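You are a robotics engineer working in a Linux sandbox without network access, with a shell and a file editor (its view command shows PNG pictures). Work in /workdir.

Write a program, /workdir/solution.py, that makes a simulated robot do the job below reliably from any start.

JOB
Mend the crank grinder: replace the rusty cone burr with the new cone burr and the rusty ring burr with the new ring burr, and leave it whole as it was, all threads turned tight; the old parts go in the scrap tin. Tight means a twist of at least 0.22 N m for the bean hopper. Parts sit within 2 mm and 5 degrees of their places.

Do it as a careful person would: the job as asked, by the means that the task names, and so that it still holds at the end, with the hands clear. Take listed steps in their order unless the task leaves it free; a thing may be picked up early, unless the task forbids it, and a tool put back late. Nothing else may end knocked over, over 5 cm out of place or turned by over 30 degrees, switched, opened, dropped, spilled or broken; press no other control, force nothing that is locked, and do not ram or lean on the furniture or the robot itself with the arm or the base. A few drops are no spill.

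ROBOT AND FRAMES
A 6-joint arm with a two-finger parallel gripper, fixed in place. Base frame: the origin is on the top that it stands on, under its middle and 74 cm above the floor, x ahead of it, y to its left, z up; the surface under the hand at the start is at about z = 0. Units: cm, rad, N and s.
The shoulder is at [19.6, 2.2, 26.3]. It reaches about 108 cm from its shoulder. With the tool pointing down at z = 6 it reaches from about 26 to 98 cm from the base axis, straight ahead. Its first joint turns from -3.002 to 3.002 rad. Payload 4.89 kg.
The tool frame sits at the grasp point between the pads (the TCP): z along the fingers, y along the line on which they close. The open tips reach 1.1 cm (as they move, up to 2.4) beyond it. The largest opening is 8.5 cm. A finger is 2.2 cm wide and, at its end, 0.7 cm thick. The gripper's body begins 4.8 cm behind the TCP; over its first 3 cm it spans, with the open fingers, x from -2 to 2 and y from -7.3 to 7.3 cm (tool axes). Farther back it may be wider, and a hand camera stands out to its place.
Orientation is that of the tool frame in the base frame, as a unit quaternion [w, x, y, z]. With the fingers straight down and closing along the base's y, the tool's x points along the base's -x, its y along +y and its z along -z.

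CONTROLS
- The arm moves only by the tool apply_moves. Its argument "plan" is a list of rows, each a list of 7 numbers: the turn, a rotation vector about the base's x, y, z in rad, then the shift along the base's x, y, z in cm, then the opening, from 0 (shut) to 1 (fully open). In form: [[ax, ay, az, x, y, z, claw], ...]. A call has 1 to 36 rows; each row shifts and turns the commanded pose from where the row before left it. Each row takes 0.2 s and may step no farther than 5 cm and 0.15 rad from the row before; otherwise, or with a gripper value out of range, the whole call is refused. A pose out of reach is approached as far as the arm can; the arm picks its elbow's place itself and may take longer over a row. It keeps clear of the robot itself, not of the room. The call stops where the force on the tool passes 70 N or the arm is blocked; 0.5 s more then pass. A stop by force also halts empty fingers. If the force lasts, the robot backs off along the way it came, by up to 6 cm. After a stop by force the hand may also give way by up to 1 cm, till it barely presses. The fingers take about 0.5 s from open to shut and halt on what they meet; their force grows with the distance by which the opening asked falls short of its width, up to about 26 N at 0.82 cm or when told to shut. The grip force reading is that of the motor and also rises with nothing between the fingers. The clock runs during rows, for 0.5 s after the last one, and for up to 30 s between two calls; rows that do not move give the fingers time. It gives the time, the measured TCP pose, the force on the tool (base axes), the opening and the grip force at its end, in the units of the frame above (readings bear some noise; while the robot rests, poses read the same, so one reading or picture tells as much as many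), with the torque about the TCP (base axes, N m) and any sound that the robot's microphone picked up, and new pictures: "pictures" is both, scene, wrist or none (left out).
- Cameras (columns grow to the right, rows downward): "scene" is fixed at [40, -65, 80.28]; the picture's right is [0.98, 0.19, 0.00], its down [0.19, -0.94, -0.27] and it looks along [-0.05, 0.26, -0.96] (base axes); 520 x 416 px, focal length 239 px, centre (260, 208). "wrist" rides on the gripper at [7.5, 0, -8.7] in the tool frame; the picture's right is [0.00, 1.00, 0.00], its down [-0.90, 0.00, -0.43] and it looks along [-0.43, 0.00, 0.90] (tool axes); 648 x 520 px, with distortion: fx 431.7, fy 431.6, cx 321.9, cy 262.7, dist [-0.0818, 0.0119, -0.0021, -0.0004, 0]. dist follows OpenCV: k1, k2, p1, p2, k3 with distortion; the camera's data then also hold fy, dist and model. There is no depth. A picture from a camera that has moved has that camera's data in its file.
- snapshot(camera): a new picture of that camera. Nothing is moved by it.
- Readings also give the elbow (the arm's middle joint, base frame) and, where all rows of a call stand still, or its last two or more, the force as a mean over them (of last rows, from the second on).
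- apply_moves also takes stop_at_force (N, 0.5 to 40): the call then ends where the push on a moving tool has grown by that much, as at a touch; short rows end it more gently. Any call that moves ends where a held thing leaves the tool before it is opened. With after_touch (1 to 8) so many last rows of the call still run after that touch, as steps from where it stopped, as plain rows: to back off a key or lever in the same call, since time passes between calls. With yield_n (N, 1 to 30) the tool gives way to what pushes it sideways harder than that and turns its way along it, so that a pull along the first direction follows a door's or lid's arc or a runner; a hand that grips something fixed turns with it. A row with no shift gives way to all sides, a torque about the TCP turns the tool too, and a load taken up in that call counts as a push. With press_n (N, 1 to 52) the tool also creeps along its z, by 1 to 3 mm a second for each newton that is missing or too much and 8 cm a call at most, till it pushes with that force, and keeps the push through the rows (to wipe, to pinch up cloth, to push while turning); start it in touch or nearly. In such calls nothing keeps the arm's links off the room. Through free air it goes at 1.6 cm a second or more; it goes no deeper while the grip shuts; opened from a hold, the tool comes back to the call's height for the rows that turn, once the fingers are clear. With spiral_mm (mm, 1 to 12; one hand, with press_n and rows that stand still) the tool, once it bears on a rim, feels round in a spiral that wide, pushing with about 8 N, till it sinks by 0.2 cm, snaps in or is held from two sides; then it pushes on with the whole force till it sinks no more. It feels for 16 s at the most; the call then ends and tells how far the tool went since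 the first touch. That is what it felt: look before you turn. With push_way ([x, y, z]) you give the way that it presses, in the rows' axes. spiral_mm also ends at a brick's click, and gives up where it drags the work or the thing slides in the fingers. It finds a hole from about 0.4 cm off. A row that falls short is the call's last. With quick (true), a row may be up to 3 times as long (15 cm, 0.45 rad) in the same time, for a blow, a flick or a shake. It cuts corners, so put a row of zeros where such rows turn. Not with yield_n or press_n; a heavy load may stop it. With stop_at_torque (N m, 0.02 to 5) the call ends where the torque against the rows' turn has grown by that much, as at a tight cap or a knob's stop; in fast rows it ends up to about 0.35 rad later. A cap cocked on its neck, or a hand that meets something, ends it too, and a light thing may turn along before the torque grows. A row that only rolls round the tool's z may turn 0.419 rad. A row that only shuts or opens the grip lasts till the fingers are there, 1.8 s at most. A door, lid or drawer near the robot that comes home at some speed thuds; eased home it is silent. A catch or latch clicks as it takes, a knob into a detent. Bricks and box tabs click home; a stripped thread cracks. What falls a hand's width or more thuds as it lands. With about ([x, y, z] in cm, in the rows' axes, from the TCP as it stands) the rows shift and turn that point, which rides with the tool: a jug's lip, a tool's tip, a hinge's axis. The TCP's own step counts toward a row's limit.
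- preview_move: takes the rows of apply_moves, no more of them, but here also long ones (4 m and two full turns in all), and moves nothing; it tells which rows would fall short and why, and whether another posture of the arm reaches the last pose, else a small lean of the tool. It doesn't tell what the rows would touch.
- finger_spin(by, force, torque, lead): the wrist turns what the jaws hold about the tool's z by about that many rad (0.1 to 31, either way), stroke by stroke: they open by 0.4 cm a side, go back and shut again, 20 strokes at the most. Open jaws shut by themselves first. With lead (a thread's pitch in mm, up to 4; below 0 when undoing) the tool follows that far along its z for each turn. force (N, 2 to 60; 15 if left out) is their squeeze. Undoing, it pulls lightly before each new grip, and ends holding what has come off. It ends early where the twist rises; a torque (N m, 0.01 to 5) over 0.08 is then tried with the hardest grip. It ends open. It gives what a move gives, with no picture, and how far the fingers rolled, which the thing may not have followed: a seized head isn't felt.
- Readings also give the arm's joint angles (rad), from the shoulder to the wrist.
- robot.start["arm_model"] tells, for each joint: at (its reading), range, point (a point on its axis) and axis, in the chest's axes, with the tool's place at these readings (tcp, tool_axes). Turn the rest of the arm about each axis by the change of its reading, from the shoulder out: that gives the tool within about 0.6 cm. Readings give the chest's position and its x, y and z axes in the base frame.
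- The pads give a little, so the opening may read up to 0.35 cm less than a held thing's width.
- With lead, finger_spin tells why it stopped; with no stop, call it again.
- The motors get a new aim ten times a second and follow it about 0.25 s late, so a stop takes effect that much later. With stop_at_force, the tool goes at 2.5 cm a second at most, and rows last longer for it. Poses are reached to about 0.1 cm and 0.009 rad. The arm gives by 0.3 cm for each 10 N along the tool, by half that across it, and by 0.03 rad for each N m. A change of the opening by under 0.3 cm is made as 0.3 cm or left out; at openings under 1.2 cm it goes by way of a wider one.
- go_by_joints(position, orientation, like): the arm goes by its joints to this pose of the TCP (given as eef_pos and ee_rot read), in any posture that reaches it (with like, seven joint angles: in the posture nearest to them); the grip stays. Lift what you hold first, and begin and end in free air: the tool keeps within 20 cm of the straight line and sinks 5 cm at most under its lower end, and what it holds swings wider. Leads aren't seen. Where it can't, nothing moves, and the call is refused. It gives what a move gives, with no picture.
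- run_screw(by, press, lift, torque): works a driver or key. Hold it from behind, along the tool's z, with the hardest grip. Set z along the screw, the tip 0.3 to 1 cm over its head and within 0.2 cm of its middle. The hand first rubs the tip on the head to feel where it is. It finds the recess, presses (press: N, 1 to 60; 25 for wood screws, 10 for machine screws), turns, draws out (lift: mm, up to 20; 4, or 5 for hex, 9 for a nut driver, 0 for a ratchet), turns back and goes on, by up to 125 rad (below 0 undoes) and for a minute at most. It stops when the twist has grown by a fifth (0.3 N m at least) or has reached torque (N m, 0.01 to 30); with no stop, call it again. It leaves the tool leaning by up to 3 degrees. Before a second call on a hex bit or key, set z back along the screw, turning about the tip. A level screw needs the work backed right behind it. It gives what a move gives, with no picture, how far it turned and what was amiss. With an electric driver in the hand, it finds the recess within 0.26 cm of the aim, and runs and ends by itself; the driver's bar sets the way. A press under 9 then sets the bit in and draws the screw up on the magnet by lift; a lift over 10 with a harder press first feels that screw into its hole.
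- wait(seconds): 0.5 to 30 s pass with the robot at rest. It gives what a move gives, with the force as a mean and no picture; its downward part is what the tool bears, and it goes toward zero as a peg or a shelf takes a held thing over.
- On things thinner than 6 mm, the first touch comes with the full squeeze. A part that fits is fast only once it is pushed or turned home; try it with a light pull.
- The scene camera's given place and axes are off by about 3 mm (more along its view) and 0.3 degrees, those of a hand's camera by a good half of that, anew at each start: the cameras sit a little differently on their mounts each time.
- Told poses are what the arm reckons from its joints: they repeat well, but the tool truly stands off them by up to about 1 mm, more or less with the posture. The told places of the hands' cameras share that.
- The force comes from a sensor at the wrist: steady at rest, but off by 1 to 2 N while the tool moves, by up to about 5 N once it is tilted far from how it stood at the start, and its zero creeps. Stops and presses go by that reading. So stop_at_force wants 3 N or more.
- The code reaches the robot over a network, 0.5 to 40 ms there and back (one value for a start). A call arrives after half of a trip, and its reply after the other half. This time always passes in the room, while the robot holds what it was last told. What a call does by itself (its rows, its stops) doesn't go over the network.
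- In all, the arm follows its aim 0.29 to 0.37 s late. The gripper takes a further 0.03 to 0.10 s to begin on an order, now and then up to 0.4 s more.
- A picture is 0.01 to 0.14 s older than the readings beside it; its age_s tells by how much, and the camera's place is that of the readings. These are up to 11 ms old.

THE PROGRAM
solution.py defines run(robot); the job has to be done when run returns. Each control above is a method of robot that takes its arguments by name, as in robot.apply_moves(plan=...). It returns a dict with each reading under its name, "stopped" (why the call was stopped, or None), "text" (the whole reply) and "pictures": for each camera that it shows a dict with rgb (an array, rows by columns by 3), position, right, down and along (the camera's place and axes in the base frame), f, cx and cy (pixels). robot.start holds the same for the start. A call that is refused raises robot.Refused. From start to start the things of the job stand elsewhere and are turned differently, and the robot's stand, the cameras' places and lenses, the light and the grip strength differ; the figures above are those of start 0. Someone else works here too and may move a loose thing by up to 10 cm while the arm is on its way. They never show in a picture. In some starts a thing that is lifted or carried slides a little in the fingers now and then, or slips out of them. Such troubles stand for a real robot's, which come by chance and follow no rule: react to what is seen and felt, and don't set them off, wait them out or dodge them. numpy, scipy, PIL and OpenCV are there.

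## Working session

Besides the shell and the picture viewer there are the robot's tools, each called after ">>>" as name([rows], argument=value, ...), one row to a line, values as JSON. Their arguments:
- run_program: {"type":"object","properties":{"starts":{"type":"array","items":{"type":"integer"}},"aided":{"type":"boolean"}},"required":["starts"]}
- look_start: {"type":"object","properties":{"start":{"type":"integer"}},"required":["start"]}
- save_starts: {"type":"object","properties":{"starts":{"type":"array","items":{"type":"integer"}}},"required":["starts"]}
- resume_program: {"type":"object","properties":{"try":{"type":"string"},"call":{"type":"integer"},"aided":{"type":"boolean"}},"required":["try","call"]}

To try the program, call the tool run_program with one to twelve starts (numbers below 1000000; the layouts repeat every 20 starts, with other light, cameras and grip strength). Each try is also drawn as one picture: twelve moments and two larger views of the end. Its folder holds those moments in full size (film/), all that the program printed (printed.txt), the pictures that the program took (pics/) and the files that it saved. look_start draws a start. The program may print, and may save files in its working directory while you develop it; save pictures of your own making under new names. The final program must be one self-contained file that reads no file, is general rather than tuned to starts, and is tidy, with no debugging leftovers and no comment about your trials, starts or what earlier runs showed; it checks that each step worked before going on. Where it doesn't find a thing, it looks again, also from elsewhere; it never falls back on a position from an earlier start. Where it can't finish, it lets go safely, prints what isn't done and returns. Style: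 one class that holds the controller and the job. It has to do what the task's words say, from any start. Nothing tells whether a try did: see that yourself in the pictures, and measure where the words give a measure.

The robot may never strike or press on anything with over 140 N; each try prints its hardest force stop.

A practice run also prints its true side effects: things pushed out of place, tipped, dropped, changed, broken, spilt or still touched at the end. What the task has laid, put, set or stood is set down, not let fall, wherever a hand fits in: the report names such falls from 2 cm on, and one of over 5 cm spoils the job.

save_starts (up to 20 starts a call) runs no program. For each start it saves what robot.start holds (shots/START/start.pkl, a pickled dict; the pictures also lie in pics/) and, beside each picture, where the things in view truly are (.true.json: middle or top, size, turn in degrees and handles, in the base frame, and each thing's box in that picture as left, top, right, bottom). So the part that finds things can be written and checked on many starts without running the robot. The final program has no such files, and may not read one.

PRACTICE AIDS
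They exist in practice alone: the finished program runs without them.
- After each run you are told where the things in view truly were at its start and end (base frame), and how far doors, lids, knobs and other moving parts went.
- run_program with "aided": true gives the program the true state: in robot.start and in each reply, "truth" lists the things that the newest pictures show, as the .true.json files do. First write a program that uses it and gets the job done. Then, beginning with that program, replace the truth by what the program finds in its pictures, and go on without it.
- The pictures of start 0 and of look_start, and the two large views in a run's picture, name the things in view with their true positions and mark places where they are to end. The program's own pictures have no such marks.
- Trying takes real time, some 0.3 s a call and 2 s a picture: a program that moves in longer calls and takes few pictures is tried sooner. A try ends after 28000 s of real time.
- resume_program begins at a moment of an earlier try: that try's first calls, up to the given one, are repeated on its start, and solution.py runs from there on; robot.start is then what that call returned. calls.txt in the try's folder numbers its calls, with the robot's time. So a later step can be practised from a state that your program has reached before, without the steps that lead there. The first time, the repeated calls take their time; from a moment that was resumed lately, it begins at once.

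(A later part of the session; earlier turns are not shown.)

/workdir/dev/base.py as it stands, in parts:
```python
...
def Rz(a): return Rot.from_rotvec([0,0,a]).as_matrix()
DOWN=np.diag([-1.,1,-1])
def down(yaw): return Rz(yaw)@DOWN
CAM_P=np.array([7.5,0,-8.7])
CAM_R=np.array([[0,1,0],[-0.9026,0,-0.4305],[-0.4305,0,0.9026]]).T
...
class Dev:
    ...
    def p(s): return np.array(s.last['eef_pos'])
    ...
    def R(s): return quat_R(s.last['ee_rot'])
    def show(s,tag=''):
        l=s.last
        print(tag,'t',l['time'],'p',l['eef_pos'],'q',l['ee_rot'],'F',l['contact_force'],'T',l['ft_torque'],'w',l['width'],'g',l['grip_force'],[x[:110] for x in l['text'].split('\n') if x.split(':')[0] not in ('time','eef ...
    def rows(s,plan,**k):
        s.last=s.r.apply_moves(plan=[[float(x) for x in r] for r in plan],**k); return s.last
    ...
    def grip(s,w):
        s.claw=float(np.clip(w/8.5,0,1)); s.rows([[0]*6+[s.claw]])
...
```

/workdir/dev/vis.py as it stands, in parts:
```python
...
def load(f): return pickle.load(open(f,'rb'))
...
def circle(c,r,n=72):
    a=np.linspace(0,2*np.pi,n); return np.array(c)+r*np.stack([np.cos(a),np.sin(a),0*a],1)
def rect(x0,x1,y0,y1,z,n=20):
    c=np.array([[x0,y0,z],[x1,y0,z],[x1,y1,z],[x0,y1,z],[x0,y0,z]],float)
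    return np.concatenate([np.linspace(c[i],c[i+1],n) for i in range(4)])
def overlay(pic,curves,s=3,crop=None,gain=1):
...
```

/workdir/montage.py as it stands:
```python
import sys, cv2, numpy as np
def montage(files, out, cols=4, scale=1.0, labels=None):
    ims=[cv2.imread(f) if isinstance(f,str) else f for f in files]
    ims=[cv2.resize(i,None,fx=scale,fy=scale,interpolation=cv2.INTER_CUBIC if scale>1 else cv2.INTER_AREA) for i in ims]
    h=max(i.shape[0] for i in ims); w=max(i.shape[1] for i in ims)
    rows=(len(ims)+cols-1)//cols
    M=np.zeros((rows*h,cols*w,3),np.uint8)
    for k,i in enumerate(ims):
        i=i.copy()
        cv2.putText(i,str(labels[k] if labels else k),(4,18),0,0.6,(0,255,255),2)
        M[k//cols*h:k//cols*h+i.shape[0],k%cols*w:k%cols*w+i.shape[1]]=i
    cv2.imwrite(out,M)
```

View /workdir/view/a.png

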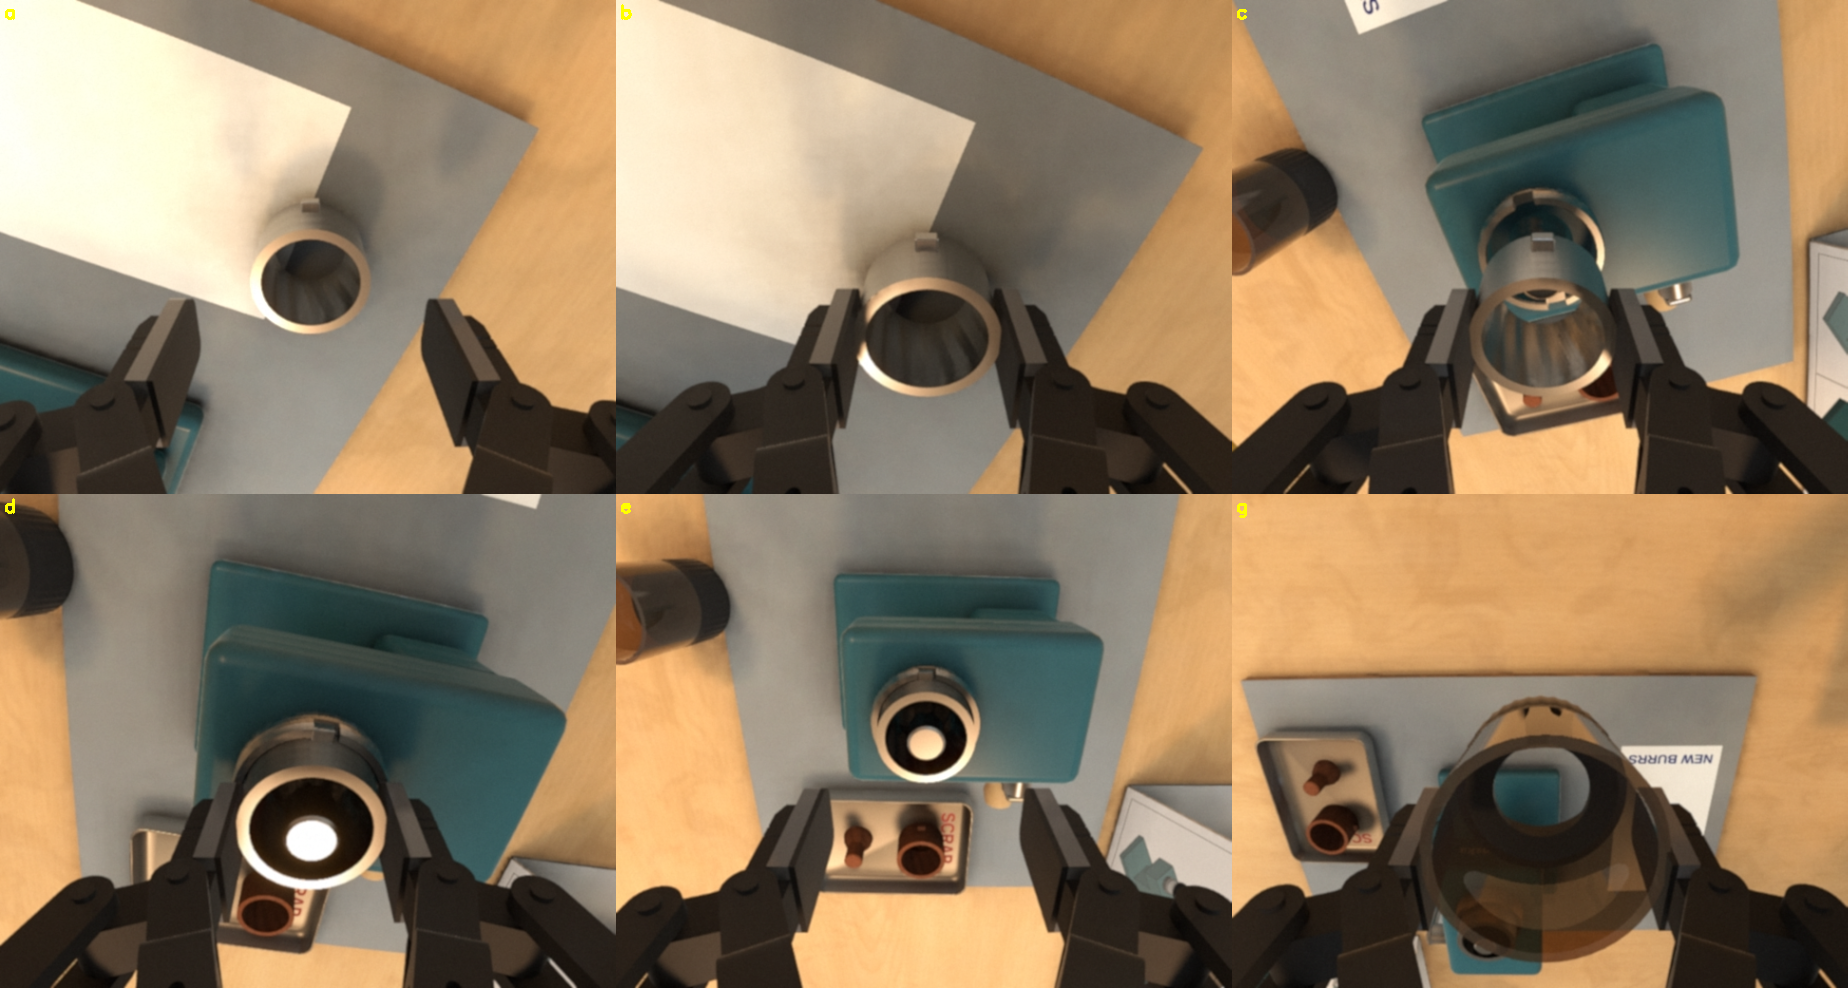

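```bash
cd /workdir; cp montage.py dev/; cat > py <<'E'
#!/bin/bash
PYTHONPATH=/workdir/dev:/workdir:$PYTHONPATH exec python3 "$@"
E
chmod +x py; ./py -c "
from vis import *
from montage import *
ims=[]
for k in range(6):
    o=load(f'runs/010_start13/h{k}.pkl'); pic=o['pic']
    T=lambda P: P@o['R'].T+o['p']
    cs=[T(circle([0,0,-z],r)) for z,r in ((9,4),(14.2,4.5))]+[T(np.linspace([0,0,2],[0,0,-20],23)),T(np.linspace([0,-7,-5],[0,7,-5],15)),T(np.linspace([-10,0,-9],[10,0,-9],21))]
    ims.append(overlay(pic,cs,4,(190,20,350,220),1.6))
montage(ims,'view/a.png',3)
"
```

```text
(no output)
```

View /workdir/view/a.png

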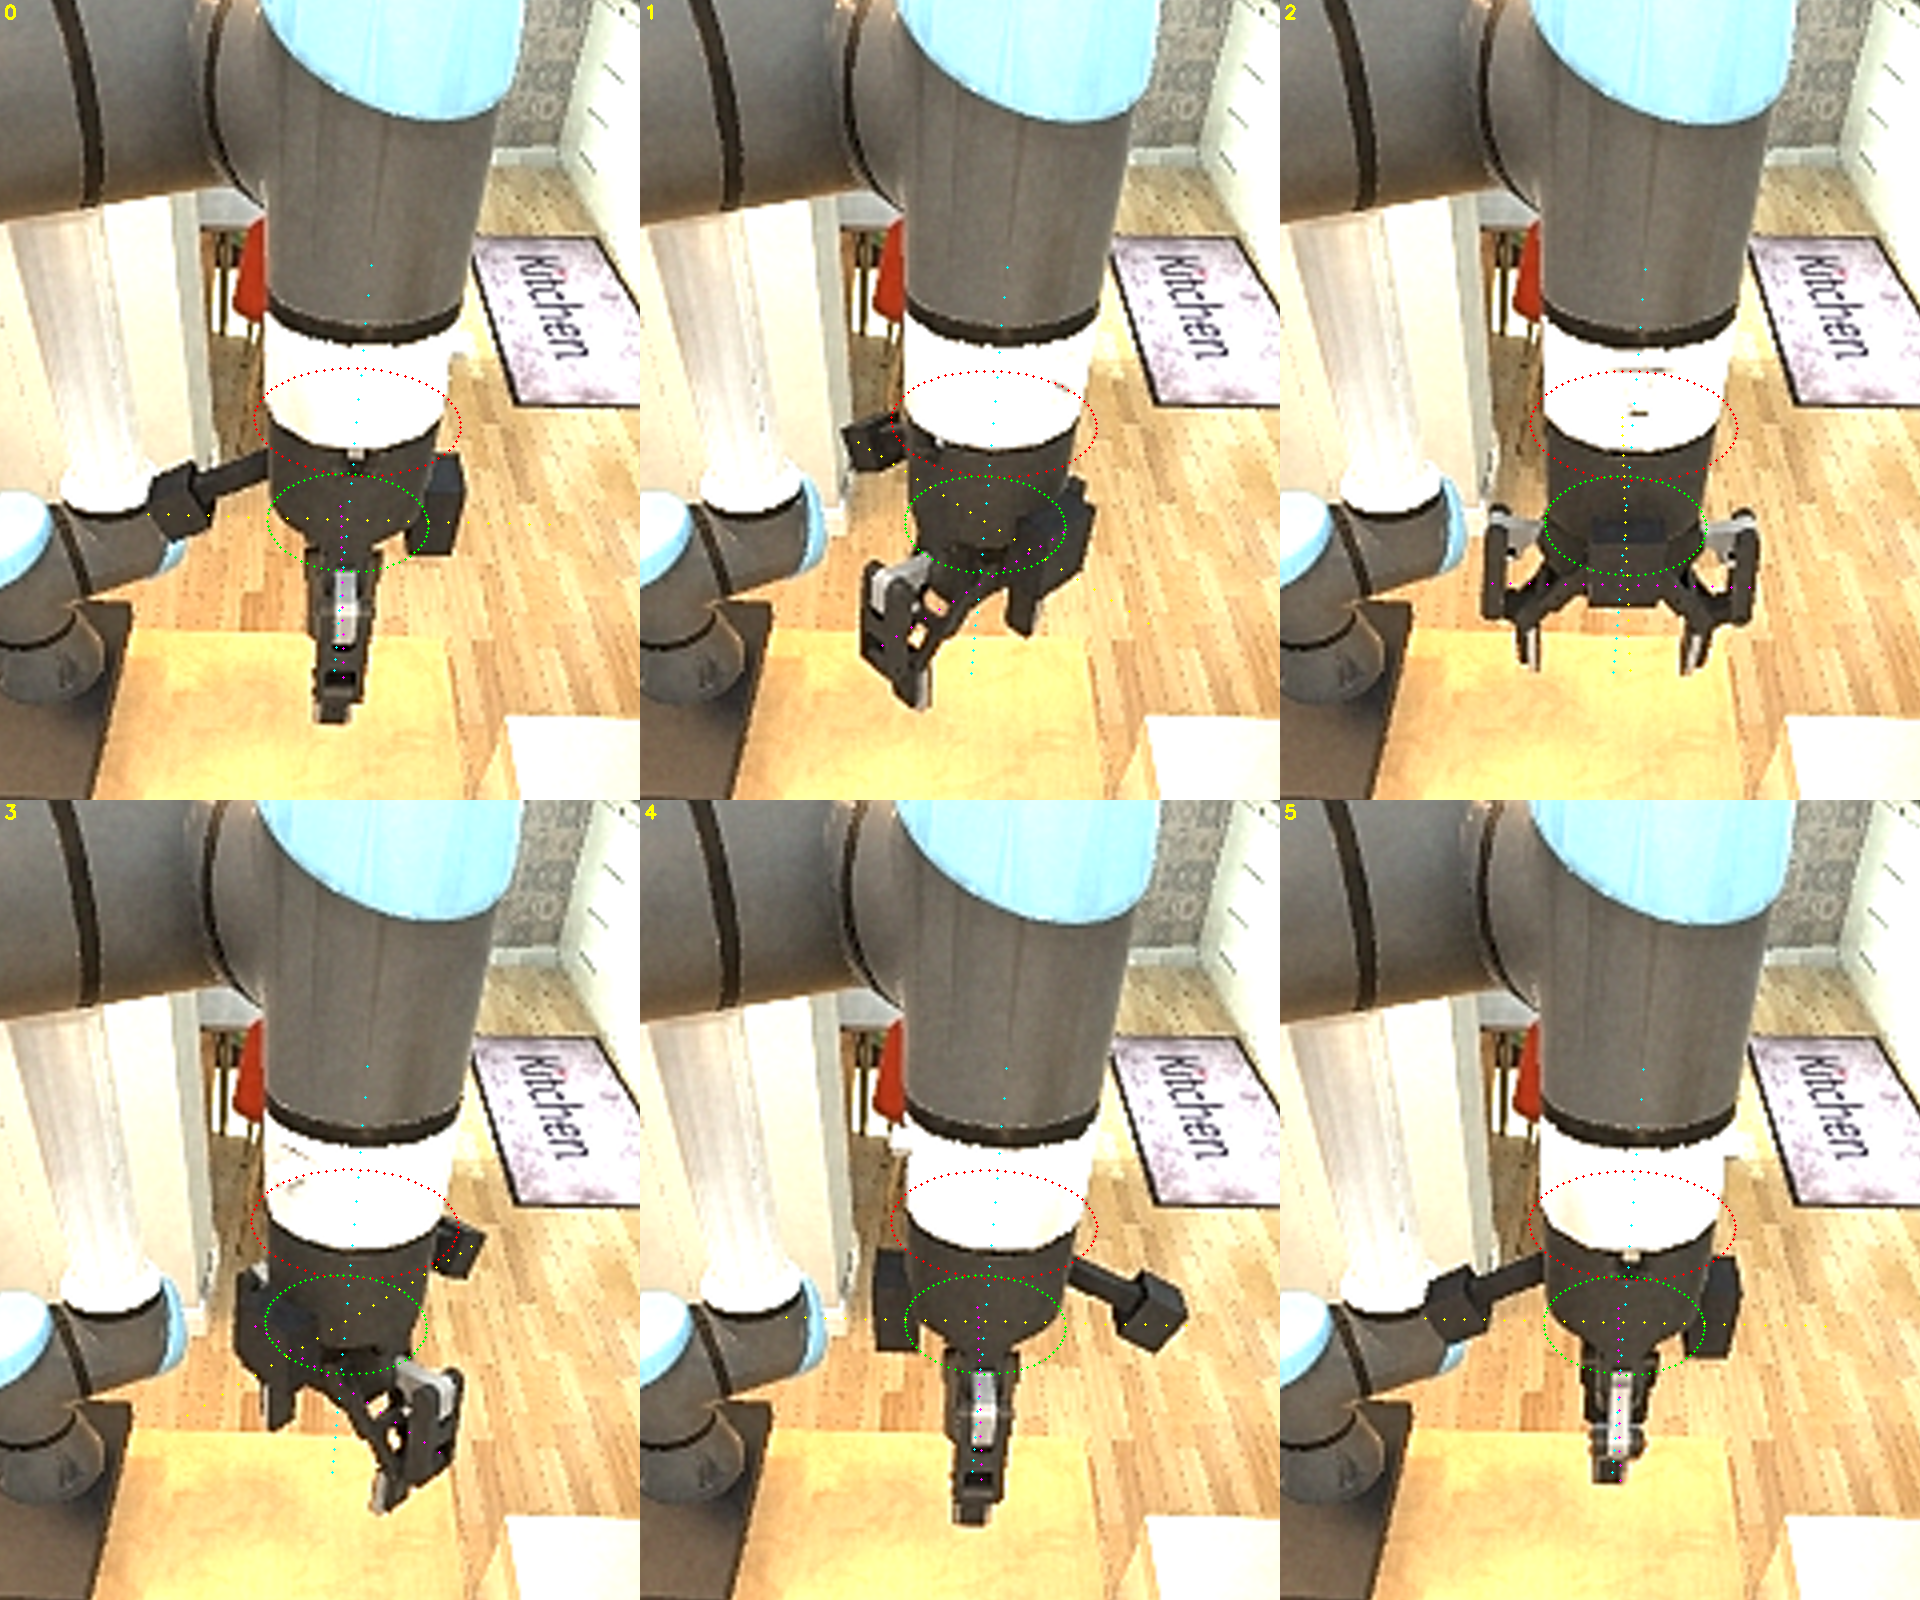

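```bash
cd /workdir; cat > dev/e9.py <<'E'
def run(robot):
    d=Dev(robot)
    cmd=d.p.copy(); Rc=d.R.copy()
    def mv(dp,w=(0,0,0),n=1,still=0,tag='',**k):
        nonlocal cmd,Rc
        dp=np.array(dp,float); w=np.array(w,float)
        d.rows([[*(w/n),*(dp/n),1]]*n+[[0]*6+[1]]*still,**k); cmd=cmd+dp; Rc=Rot.from_rotvec(w).as_matrix()@Rc
        print(tag,d.last['time'],dp,w,'err',d.p-cmd,Rot.from_matrix(d.R@Rc.T).as_rotvec(),d.last['contact_force'])
    mv(np.array([24.5,-51,27])-cmd,[0,0,-1.57],20)
    mv([0,0,0]); mv([0,0,0],still=3)
    for i in range(8): mv([0.03,0,0])
    for i in range(8): mv([-0.03,0,0])
    for i in range(4): mv([0,0.06,0],still=2)
    for i in range(4): mv([0,0,-0.5],n=2)
    for i in range(2): mv([0,0,0.5],n=2,stop_at_force=5)
    for i in range(4): mv([0,0,0],[0,0,0.01])
    mv([10,0,0],n=4); mv([-10,0,0],n=4); mv([0,10,0],n=4); mv([0,-10,0],n=4,still=2); mv([0,0,10],n=4); mv([0,0,-10],n=4); mv([0,0,0])
    o=robot.snapshot(camera='wrist'); p=o['pictures']['wrist']; print(o['text'],o.keys(),{k:v for k,v in p.items() if k!='rgb'})
    print(d.last['truth'][:2], repr(d.last['eef_pos']),repr(d.last['ee_rot']))
E
cat dev/base.py dev/e9.py > solution.py
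./py -c "
from vis import *
from montage import *
import json
G=lambda P: np.asarray(P,float)@Rz(-np.pi/2).T+[29.5,-56,0]
cs=[G(rect(-24,24,-15.5,17.5,1.1,40)),G(rect(-6,6,-6.5,9.5,2.6)),G(rect(-4,4,-3.7,9.5,13.6)),G(rect(12,23,-10.5,4.5,3.3)),G(rect(-21.5,-11.5,-8,10,1.1)),G(circle([0,0,21.8],2.95))]
a=overlay(load('runs/004_start2/over.pkl')['pic'],cs,3,(170,40,500,480),1.2)
cs=cs[:3]+[G(circle([0,0,14.9],2.55)),G(circle([0,0,14.9],2.2))]
b=overlay(load('runs/006_start2/in_top.pkl')['pic'],cs,2,(150,20,620,520),1.3)
montage([a,b],'view/a.png',2)
for i in range(20):
    T={}
    for c in ('scene','wrist'):
        for t in json.load(open(f'shots/{i}/pics/000_{c}.true.json'))['things']: T[t['name']]=t
    h=T['bean hopper']; R=Rz(np.radians(h['yaw']))
    print(i,[((np.array(T[n]['centre'])-h['centre'])@R)[:2].round(1).tolist() for n in ('new cone burr','new ring burr') if n in T],'base',(-np.array(h['centre'])@R)[:2].round())
"
```

```text
0 [[-0.6, -9.9], [-23.5, 2.1]] base [-51. -25.]
1 [[-12.6, -7.1], [-26.4, 4.9]] base [ 59. -24.]
2 [[-12.7, -5.1], [-16.1, 11.2]] base [-56. -29.]
3 [[-22.3, 6.0], [-16.3, -10.8]] base [-56. -29.]
4 [[-5.4, -11.5], [-13.9, 8.8]] base [-56. -29.]
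5 [[-21.4, -10.0], [-12.4, -12.1]] base [-51. -29.]
6 [[-7.8, 13.4], [-11.3, 6.7]] base [-56. -29.]
7 [[-22.2, -12.6], [-2.6, -11.0]] base [ 59. -24.]
8 [[-14.0, 9.1], [-18.7, -6.9]] base [-56. -19.]
9 [[-8.8, -0.6], [-22.3, 6.2]] base [-56. -29.]
10 [[-23.6, -1.0], [-10.0, 12.4]] base [-56. -29.]
11 [[-23.3, 0.8]] base [ 54. -30.]
12 [[-10.1, 1.9], [-19.7, 13.0]] base [-56. -19.]
13 [[-12.2, -4.3], [-13.6, 10.7]] base [-51. -24.]
14 [[-14.4, -12.3], [-6.9, -12.1]] base [-56.  20.]
15 [[-9.0, 10.7], [-15.2, 7.5]] base [-56. -29.]
16 [[-19.6, 8.7], [-19.0, -10.9]] base [-56. -24.]
17 [[-22.2, -1.7], [-15.3, 10.7]] base [ 59. -14.]
18 [[-23.1, 10.6], [-2.5, -11.0]] base [ 59. -14.]
19 [[-12.6, -12.3], [-3.5, -10.4]] base [-46. -29.]
```

>>> run_program(starts=[13], aided=true)

```text
start 13: the program ran to its end; ended at 44 s after 41 calls; force stops 0; side effects: none; picture: runs/011_start13/film.png
truly, at the start (base frame, cm): new cone burr middle [20.2, -38.8, 2.8], turned -19.0 degrees; new ring burr middle [35.2, -37.4, 2.6], turned -13.0 degrees; bean hopper middle [24.5, -51.0, 17.8], turned -90.0 degrees; rusty cone burr middle [24.5, -51.0, 15.3], turned -90.0 degrees; rusty ring burr middle [24.5, -51.0, 15.1], turned -90.0 degrees; scrap tin top [21.5, -68.5, 1.5], turned -90.0 degrees
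truly, at the end (base frame, cm): new cone burr middle [20.2, -38.8, 2.8], turned -19.0 degrees; new ring burr middle [35.2, -37.4, 2.6], turned -13.0 degrees; bean hopper middle [24.5, -51.0, 17.8], turned -90.0 degrees; rusty cone burr middle [24.5, -51.0, 15.3], turned -90.0 degrees; rusty ring burr middle [24.5, -51.0, 15.1], turned -90.0 degrees; scrap tin top [21.5, -68.5, 1.5], turned -90.0 degrees; crank grinder middle [26.0, -51.0, 8.3], turned -90.0 degrees; grinder crank middle [30.3, -58.1, 8.1], turned to 0.0 degrees (shut 0.0, open 360.0); grinder repair board middle [25.5, -51.0, 0.6], turned -90.0 degrees; scrap tin middle [21.5, -68.5, 2.2], turned -90.0 degrees
truly, parts that move: grinder crank turns from 0 (shut) to 360 (open) degrees: 0 at the start, 0 to 0 on the way, 0 at the end
. 0. 0.] err [ 0.04 -0.09  0.06] [-0.001  0.001 -0.004] [0.0, 0.1, 0.2]
 24.9 [0.   0.06 0.  ] [0. 0. 0.] err [ 0.05 -0.04  0.05] [-0.001  0.001 -0.004] [0.1, 0.2, 0.1]
 25.9 [ 0.   0.  -0.5] [0. 0. 0.] err [ 0.05 -0.08  0.08] [-0.001  0.001 -0.004] [0.0, 0.2, 0.5]
 27.0 [ 0.   0.  -0.5] [0. 0. 0.] err [ 0.06 -0.05  0.06] [-0.001  0.001 -0.004] [0.4, 0.3, 0.5]
 28.0 [ 0.   0.  -0.5] [0. 0. 0.] err [ 0.04 -0.06  0.03] [-0.001  0.001 -0.004] [0.0, 0.1, 0.9]
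 29.0 [ 0.   0.  -0.5] [0. 0. 0.] err [ 0.06 -0.04  0.04] [-0.001  0.001 -0.004] [-0.2, 0.5, 0.7]
 30.0 [0.  0.  0.5] [0. 0. 0.] err [ 0.06 -0.04  0.03] [-0.001  0.001 -0.004] [-0.2, 0.0, 0.2]
 31.1 [0.  0.  0.5] [0. 0. 0.] err [ 0.08 -0.04  0.06] [-0.001  0.001 -0.004] [0.0, -0.1, 0.1]
 31.9 [0. 0. 0.] [0.   0.   0.01] err [ 0.08 -0.04  0.06] [-0.001  0.001 -0.004] [0.0, -0.2, -0.1]
 32.7 [0. 0. 0.] [0.   0.   0.01] err [ 0.08 -0.04  0.05] [-0.001  0.001 -0.004] [0.1, -0.2, 0.0]
 33.5 [0. 0. 0.] [0.   0.   0.01] err [ 0.08 -0.04  0.05] [-0.001  0.001  0.   ] [0.3, 0.0, 0.3]
 34.3 [0. 0. 0.] [0.   0.   0.01] err [ 0.08 -0.04  0.05] [-0.001  0.001 -0.001] [0.1, -0.1, -0.1]
 35.8 [10.  0.  0.] [0. 0. 0.] err [0.13 0.03 0.06] [-0.001  0.004 -0.001] [-0.1, 0.1, 0.6]
 37.2 [-10.   0.   0.] [0. 0. 0.] err [0.06 0.01 0.1 ] [ 0.001 -0.    -0.001] [0.3, -0.4, 0.2]
 38.6 [ 0. 10.  0.] [0. 0. 0.] err [ 0.07 -0.02  0.07] [-0.002  0.003 -0.001] [-0.2, -0.2, 0.2]
 40.4 [  0. -10.   0.] [0. 0. 0.] err [ 0.09 -0.02  0.08] [-0.001  0.001 -0.001] [0.0, 0.3, 0.0]
 41.9 [ 0.  0. 10.] [0. 0. 0.] err [0.09 0.05 0.06] [-0.001  0.001 -0.001] [0.0, 0.3, 0.4]
 43.3 [  0.   0. -10.] [0. 0. 0.] err [ 0.11 -0.03  0.06] [ 0.001  0.003 -0.001] [-0.1, 0.3, 0.7]
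 44.1 [0. 0. 0.] [0. 0. 0.] err [ 0.11 -0.03  0.1 ] [-0.001  0.001 -0.001] [0.2, -0.1, 0.4]
taken dict_keys(['stopped', 'text', 'taken', 'truth', 'pictures']) {'position': array([ 24.26, -43.26,  34.96]), 'right': array([ 0.999,  0.041, -0.   ]), 'down': array([ 0.037, -0.903,  0.428]), 'along': array([ 0.017, -0.428, -0.904]), 'f': 431.7, 'cx': 321.9, 'cy': 262.7, 'fy': 431.6, 'dist': array([-0.082,  0.012, -0.002, -0.   ,  0.   ]), 'model': 'radial', 'age_s': 0.028}
[{'name': 'new cone burr', 'centre': [20.2, -38.8, 2.8], 'size': [2.8, 2.8, 3.4], 'yaw': -19.0, 'tilt': 0, 'foot_top_z': [1.1, 4.5]}, {'name': 'new ring burr', 'centre': [35.2, -37.4, 2.6], 'size': [5.1, 4.3, 3.0], 'yaw': -13.0, 'tilt': 0, 'foot_top_z': [1.1, 4.1]}] [24.61, -50.79, 26.1] [-0.001, 0.693, 0.721, 0.0]
```

View /workdir/view/a.png

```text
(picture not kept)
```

```bash
cd /workdir; cut -c1-130 runs/011_start13/printed.txt | head -42
```

```text
 4.7 [-25.26 -33.38 -22.47] [ 0.    0.   -1.57] err [ 0.05 -0.02  0.08] [-0.002  0.006 -0.004] [0.4, -0.1, 0.4]
 5.5 [0. 0. 0.] [0. 0. 0.] err [ 0.06 -0.01  0.07] [-0.001  0.001 -0.004] [0.8, -0.1, 0.0]
 6.9 [0. 0. 0.] [0. 0. 0.] err [ 0.06 -0.01  0.07] [-0.001  0.001 -0.004] [0.4, -0.1, 0.3]
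 7.7 [0.03 0.   0.  ] [0. 0. 0.] err [ 0.02 -0.01  0.08] [-0.001  0.001 -0.004] [0.5, 0.2, 0.2]
 8.5 [0.03 0.   0.  ] [0. 0. 0.] err [0.1  0.   0.08] [-0.001  0.001 -0.004] [0.1, 0.2, 0.2]
 9.3 [0.03 0.   0.  ] [0. 0. 0.] err [0.07 0.01 0.08] [-0.001  0.001 -0.004] [0.5, 0.1, 0.4]
 10.2 [0.03 0.   0.  ] [0. 0. 0.] err [0.04 0.01 0.08] [-0.001  0.001 -0.004] [0.1, 0.0, 0.0]
 11.0 [0.03 0.   0.  ] [0. 0. 0.] err [ 0.11 -0.02  0.08] [-0.001  0.001 -0.004] [0.3, 0.1, 0.2]
 11.8 [0.03 0.   0.  ] [0. 0. 0.] err [ 0.09 -0.02  0.08] [-0.001  0.001 -0.004] [0.2, 0.2, 0.0]
 12.6 [0.03 0.   0.  ] [0. 0. 0.] err [ 0.06 -0.02  0.08] [-0.001  0.001 -0.004] [0.1, 0.2, 0.1]
 13.5 [0.03 0.   0.  ] [0. 0. 0.] err [ 0.03 -0.02  0.08] [-0.001  0.001 -0.004] [0.6, 0.1, 0.0]
 14.3 [-0.03  0.    0.  ] [0. 0. 0.] err [ 0.06 -0.02  0.08] [-0.001  0.001 -0.004] [0.3, 0.2, 0.4]
 15.1 [-0.03  0.    0.  ] [0. 0. 0.] err [ 0.09 -0.02  0.08] [-0.001  0.001 -0.004] [0.2, 0.3, 0.3]
 15.9 [-0.03  0.    0.  ] [0. 0. 0.] err [ 0.12 -0.02  0.08] [-0.001  0.001 -0.004] [0.1, 0.3, 0.4]
 16.8 [-0.03  0.    0.  ] [0. 0. 0.] err [ 0.03 -0.01  0.07] [-0.001  0.001 -0.004] [0.0, 0.2, 0.1]
 17.6 [-0.03  0.    0.  ] [0. 0. 0.] err [ 0.06 -0.01  0.07] [-0.001  0.001 -0.004] [0.4, 0.2, 0.1]
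 18.4 [-0.03  0.    0.  ] [0. 0. 0.] err [ 0.09 -0.01  0.06] [-0.001  0.001 -0.004] [0.1, 0.2, 0.1]
 19.2 [-0.03  0.    0.  ] [0. 0. 0.] err [ 0.12 -0.01  0.07] [-0.001  0.001 -0.004] [0.3, -0.1, 0.0]
 20.0 [-0.03  0.    0.  ] [0. 0. 0.] err [0.05 0.01 0.06] [-0.001  0.001 -0.004] [0.3, -0.3, 0.3]
 21.3 [0.   0.06 0.  ] [0. 0. 0.] err [ 0.05 -0.05  0.06] [-0.001  0.001 -0.004] [0.3, -0.4, 0.2]
 22.5 [0.   0.06 0.  ] [0. 0. 0.] err [ 0.05 -0.03  0.06] [-0.001  0.001 -0.004] [0.0, 0.1, 0.4]
 23.7 [0.   0.06 0.  ] [0. 0. 0.] err [ 0.04 -0.09  0.06] [-0.001  0.001 -0.004] [0.0, 0.1, 0.2]
 24.9 [0.   0.06 0.  ] [0. 0. 0.] err [ 0.05 -0.04  0.05] [-0.001  0.001 -0.004] [0.1, 0.2, 0.1]
 25.9 [ 0.   0.  -0.5] [0. 0. 0.] err [ 0.05 -0.08  0.08] [-0.001  0.001 -0.004] [0.0, 0.2, 0.5]
 27.0 [ 0.   0.  -0.5] [0. 0. 0.] err [ 0.06 -0.05  0.06] [-0.001  0.001 -0.004] [0.4, 0.3, 0.5]
 28.0 [ 0.   0.  -0.5] [0. 0. 0.] err [ 0.04 -0.06  0.03] [-0.001  0.001 -0.004] [0.0, 0.1, 0.9]
 29.0 [ 0.   0.  -0.5] [0. 0. 0.] err [ 0.06 -0.04  0.04] [-0.001  0.001 -0.004] [-0.2, 0.5, 0.7]
 30.0 [0.  0.  0.5] [0. 0. 0.] err [ 0.06 -0.04  0.03] [-0.001  0.001 -0.004] [-0.2, 0.0, 0.2]
 31.1 [0.  0.  0.5] [0. 0. 0.] err [ 0.08 -0.04  0.06] [-0.001  0.001 -0.004] [0.0, -0.1, 0.1]
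 31.9 [0. 0. 0.] [0.   0.   0.01] err [ 0.08 -0.04  0.06] [-0.001  0.001 -0.004] [0.0, -0.2, -0.1]
 32.7 [0. 0. 0.] [0.   0.   0.01] err [ 0.08 -0.04  0.05] [-0.001  0.001 -0.004] [0.1, -0.2, 0.0]
 33.5 [0. 0. 0.] [0.   0.   0.01] err [ 0.08 -0.04  0.05] [-0.001  0.001  0.   ] [0.3, 0.0, 0.3]
 34.3 [0. 0. 0.] [0.   0.   0.01] err [ 0.08 -0.04  0.05] [-0.001  0.001 -0.001] [0.1, -0.1, -0.1]
 35.8 [10.  0.  0.] [0. 0. 0.] err [0.13 0.03 0.06] [-0.001  0.004 -0.001] [-0.1, 0.1, 0.6]
 37.2 [-10.   0.   0.] [0. 0. 0.] err [0.06 0.01 0.1 ] [ 0.001 -0.    -0.001] [0.3, -0.4, 0.2]
 38.6 [ 0. 10.  0.] [0. 0. 0.] err [ 0.07 -0.02  0.07] [-0.002  0.003 -0.001] [-0.2, -0.2, 0.2]
 40.4 [  0. -10.   0.] [0. 0. 0.] err [ 0.09 -0.02  0.08] [-0.001  0.001 -0.001] [0.0, 0.3, 0.0]
 41.9 [ 0.  0. 10.] [0. 0. 0.] err [0.09 0.05 0.06] [-0.001  0.001 -0.001] [0.0, 0.3, 0.4]
 43.3 [  0.   0. -10.] [0. 0. 0.] err [ 0.11 -0.03  0.06] [ 0.001  0.003 -0.001] [-0.1, 0.3, 0.7]
 44.1 [0. 0. 0.] [0. 0. 0.] err [ 0.11 -0.03  0.1 ] [-0.001  0.001 -0.001] [0.2, -0.1, 0.4]
taken dict_keys(['stopped', 'text', 'taken', 'truth', 'pictures']) {'position': array([ 24.26, -43.26,  34.96]), 'right': array([ 
[{'name': 'new cone burr', 'centre': [20.2, -38.8, 2.8], 'size': [2.8, 2.8, 3.4], 'yaw': -19.0, 'tilt': 0, 'foot_top_z': [1.1, 4.5
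```

```bash
cd /workdir; df -h . | tail -1; cat > dev/logwrap.py <<'E'


class Logged:
    """Development only: records every reply."""
    def __init__(self, robot):
        self._r = robot; self.start = robot.start; self.Refused = robot.Refused
        self.log = []; self.tag = ''; self.true = {}; self.n = 0; self._note('start', {}, robot.start)
    def _note(self, name, kw, out):
        rec = {k: v for k, v in out.items() if k != 'pictures'}
        rec['pictures'] = {c: {k: v for k, v in p.items() if k != 'rgb'} for c, p in (out.get('pictures') or {}).items()}
        rec['call'] = name; rec['kw'] = kw; rec['tag'] = self.tag
        self.log.append(rec)
        for t in out.get('truth') or []:
            if 'centre' in t: self.true[t['name']] = t
    def save(self):
        import pickle
        pickle.dump(self.log, open('log.pkl', 'wb'))
    def __getattr__(self, name):
        f = getattr(self._r, name)
        def g(**kw):
            out = f(**kw); self._note(name, kw, out); return out
        return g
E
cat > dev/q1.py <<'E'

def wrap(a): return (a+np.pi)%(2*np.pi)-np.pi
def split(R):
    z=R[:,2]; ax=np.cross([0,0,-1.],z); s=np.linalg.norm(ax)
    sw=ax/s*np.arctan2(s,-z[2]) if s>1e-9 else np.zeros(3)
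    Y=Rot.from_rotvec(-sw).as_matrix()@R@DOWN
    return sw,np.arctan2(Y[1,0],Y[0,0])
def pose(yaw,pitch=0): return down(yaw)@Rot.from_rotvec([0,pitch,0]).as_matrix()
class Q(Dev):
    def __init__(s,robot):
        super().__init__(robot); s.cp=s.p; s.cR=s.R; s.seen={}
    def bearing(s,p,R=DOWN):
        w=np.array(p)-24.2*R[:,2]; return np.arctan2(w[1],w[0]-6)-np.arcsin(13.4/np.hypot(w[0]-6,w[1]))
    def roll(s,p,R): return wrap(s.bearing(p,R)-split(R)[1])
    def rows(s,plan,**k):
        super().rows(plan,**k); s.watch()
    def watch(s):
        for t in s.last.get('truth') or []:
            if 'size' not in t or 'centre' not in t: continue
            n=t['name']; c=np.array(t['centre']); rel=(c-s.p)@s.R
            o=s.seen.get(n)
            if o is not None:
                dw=np.linalg.norm(c-o[0]); dr=np.linalg.norm(rel-o[1])
                if (dw>0.25 and dr>0.25) or abs(t['tilt']-o[2])>2: print('   CHANGE',s.r.tag,s.last['time'],n,o[0],'->',c,'rel',o[1],'->',rel,'tilt',t['tilt'],'w',s.last['width'],s.last['stopped'],s.last.get('sound'))
            s.seen[n]=(c,rel,t['tilt'])
    def move(s,p=None,R=None,step=3.0,pic=None,**k):
        p=s.cp if p is None else np.array(p,float); R=s.cR if R is None else R
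        s0,y0=split(s.cR); s1,y1=split(R)
        dy=s.roll(s.cp,s.cR)-s.roll(p,R)+s.bearing(p,R)-s.bearing(s.cp,s.cR)
        n=int(max(1,np.ceil(np.linalg.norm(p-s.cp)/step),np.ceil((abs(dy)+np.linalg.norm(s1-s0))/0.14)))
        Rs=[Rot.from_rotvec(s0+(s1-s0)*t).as_matrix()@down(y0+dy*t) for t in np.linspace(0,1,n+1)]
        plan=[[*Rot.from_matrix(b@a.T).as_rotvec(),*((p-s.cp)/n),s.claw] for a,b in zip(Rs,Rs[1:])]
        if pic: plan+=[[0]*6+[s.claw]]*2
        for i in range(0,len(plan),36):
            kk=dict(k)
            if pic and i+36>=len(plan): kk['pictures']=pic
            s.rows(plan[i:i+36],**kk)
            if s.last['stopped']: break
        if s.last['stopped'] or 'out of reach' in s.last['text']:
            if 'as much as was asked' not in str(s.last['stopped']): s.show('  !'+s.r.tag)
            s.cp=s.p; s.cR=s.R
        else: s.cp=p+0.4*(s.p-p); s.cR=R
    def up(s,z,**k): s.move([*s.cp[:2],z],**k)
    def spin(s,**k):
        s.last=s.r.finger_spin(**k); s.watch(); s.cp=s.p; s.cR=s.R; s.claw=0 if s.last['width']<6.2 else s.last['width']/8.5
    def view(s,t,R,dist):
        ray=CAM_R@[0,-0.1,1]
        s.move(np.array(t)-R@(CAM_P+ray*dist),R,pic='wrist')
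    def T(s,n): return s.r.true[n]
def job(robot):
    d=Q(robot); r=robot
    h=d.T('bean hopper'); A=np.array([*h['centre'][:2],0]); gy=np.radians(h['yaw'])
    G=lambda x,y,z=0: A+Rz(gy)@[x,y,z]
    b=d.bearing(A)
    r.tag='first'; d.view(G(0,0,5),down(b),48)
    r.tag='calib'
    for j in (-2.3,-0.8,0.8,2.3): d.move(A+[0,0,30],down(b+j),pic='wrist')
    r.tag='survey'
    for y in (-8,8): d.view(G(-16,y,2),pose(d.bearing(G(-16,y)),0.25),38)
    d.up(28); A=np.array([*d.T('crank grinder')['centre'][:2],0])-Rz(gy)@[0,1.5,0]
    A=np.array([*d.T('bean hopper')['centre'][:2],0])
    r.tag='unscrew'; d.move(A+[0,0,28],down(b)); d.up(19.5); d.grip(0)
    for i in range(3):
        d.spin(by=-25,force=30,lead=-3); d.show('spin')
        if d.last['width']<6.2: break
    def held(w):
        return abs(d.last['width']-w)<0.3
    def near(y0,p):
        return min((y0,y0+np.pi),key=lambda y:abs(d.roll(p,down(y))))
    def carry(p,R,z,w):
        d.up(z,pic='wrist',step=2)
        if not held(w): return False
        d.move([*p[:2],z],R,pic='wrist',step=2)
        return held(w)
    def lost(n):
        d.show('LOST '+n); r.tag='lost'; d.grip(8.5); d.up(30,pic='both'); 
        for j in (-1.5,1.5): d.move(A+[0,0,36],down(b+j),pic='both')
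        print(d.T(n))
    r.tag='park'; P=G(17.5,12.5); yp=near(gy+np.pi/2,P)
    if not carry(P,down(yp),26,5.9): return lost('bean hopper')
    d.up(9); d.up(5,step=0.3,stop_at_force=4); d.show('parked'); d.grip(8.5); d.up(24,pic='wrist')
    for n,w,z,dy in (('rusty ring burr',4.3,17.2,-3.3),('rusty cone burr',1.6,17.9,3)):
        r.tag=n; y=near(gy,A); d.move(A+[0,0,24],down(y),pic='wrist'); d.grip(w+1.6); c=d.T(n)['centre']; d.move([c[0],c[1],z],step=1,pic='wrist'); d.grip(0); d.move(pic='wrist')
        t=d.T('scrap tin'); P=np.array(t['centre'])+Rz(np.radians(t['yaw']))@[0,dy,0]
        if not carry(P,down(near(gy+np.pi/2,P)),22,w): return lost(n)
        t=d.T('scrap tin'); P=np.array(t['centre'])+Rz(np.radians(t['yaw']))@[0,dy,0]; d.move([*P[:2],22])
        d.up(7.5,pic='wrist'); d.up(4,step=0.3,stop_at_force=4); d.show('scrapped'); d.grip(w+1.2); d.up(22,pic='wrist')
    for n,w,z in (('new cone burr',1.6,4.3),('new ring burr',4.3,3.6)):
        r.tag='seat '+n; d.grip(8.5); d.move(A+[0,0,22],down(near(gy,A)),pic='wrist')
        r.tag=n; c=np.array(d.T(n)['centre']); b2=d.bearing(c)
        for j in (-1,1): d.view(c,down(b2+j),33)
        for k in range(3):
            c=np.array(d.T(n)['centre']); g=(c-A)@Rz(gy)
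            y=gy if abs(g[0])-4>abs(g[1]-2.25)-6.25 else gy+np.pi/2*np.sign(-g[1])
            if abs(d.roll(c,down(y)))>2.8: y+=0.6*np.sign(d.roll(c,down(y)))
            d.move([*c[:2],22],down(y)); d.grip(w+2.5); d.up(10,pic='wrist',stop_at_force=8)
            if np.linalg.norm(d.T(n)['centre']-c)<0.5: break
            d.up(22)
        d.up(d.T(n)['foot_top_z'][0]+z,step=1,stop_at_force=6,pic='wrist'); d.grip(0); d.move(pic='wrist'); d.show('grasp')
        A=np.array([*d.T('crank grinder')['centre'][:2],0])-Rz(gy)@[0,1.5,0]
        per=np.pi/3 if w<2 else np.pi
        y1=y+gy-np.radians(d.T(n)['yaw']); y1=min((y1+per*k for k in range(-12,12)),key=lambda v:abs(d.roll(A,down(v))))
        if not carry(A,down(y1),22,w): return lost(n)
        d.move(d.cp+[*(A-d.T(n)['centre'])[:2],0])
        d.up(13.4+z,step=0.2,stop_at_force=8,pic='wrist'); d.show('insert'); d.grip(w+1.5); d.up(22,pic='wrist'); print('   ',d.T(n))
    r.tag='hopper'; d.grip(8.5); n='bean hopper'; c=np.array(d.T(n)['centre']); d.view(c,down(yp),28)
    for k in range(3):
        c=np.array(d.T(n)['centre']); d.move([*c[:2],22],down(yp)); d.up(14,pic='wrist')
        if np.linalg.norm(d.T(n)['centre']-c)<0.5: break
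    d.up(6.8,step=1,stop_at_force=6,pic='wrist'); d.grip(0); d.move(pic='wrist')
    A=np.array([*d.T('crank grinder')['centre'][:2],0])-Rz(gy)@[0,1.5,0]
    if not carry(A,down(b),25,5.9): return lost(n)
    d.move(d.cp+[*(A-d.T(n)['centre'])[:2],0])
    d.up(19,step=0.2,stop_at_force=4,pic='wrist'); d.show('on neck'); print('   ',d.T(n))
    d.spin(by=28,force=30,lead=3,torque=0.32); d.show('spin'); print('   ',d.T(n))
    r.tag='end'; d.grip(8.5); d.up(30); d.move(A+[0,0,30],down(b+0.8),pic='both')
def run(robot):
    import time; t0=time.time()
    r=Logged(robot)
    try: job(r)
    finally: r.save(); print('real',time.time()-t0)
E
cat dev/base.py dev/logwrap.py dev/q1.py > solution.py
```

```text
/dev/vda        252G  1.6G   80G   2% /
```

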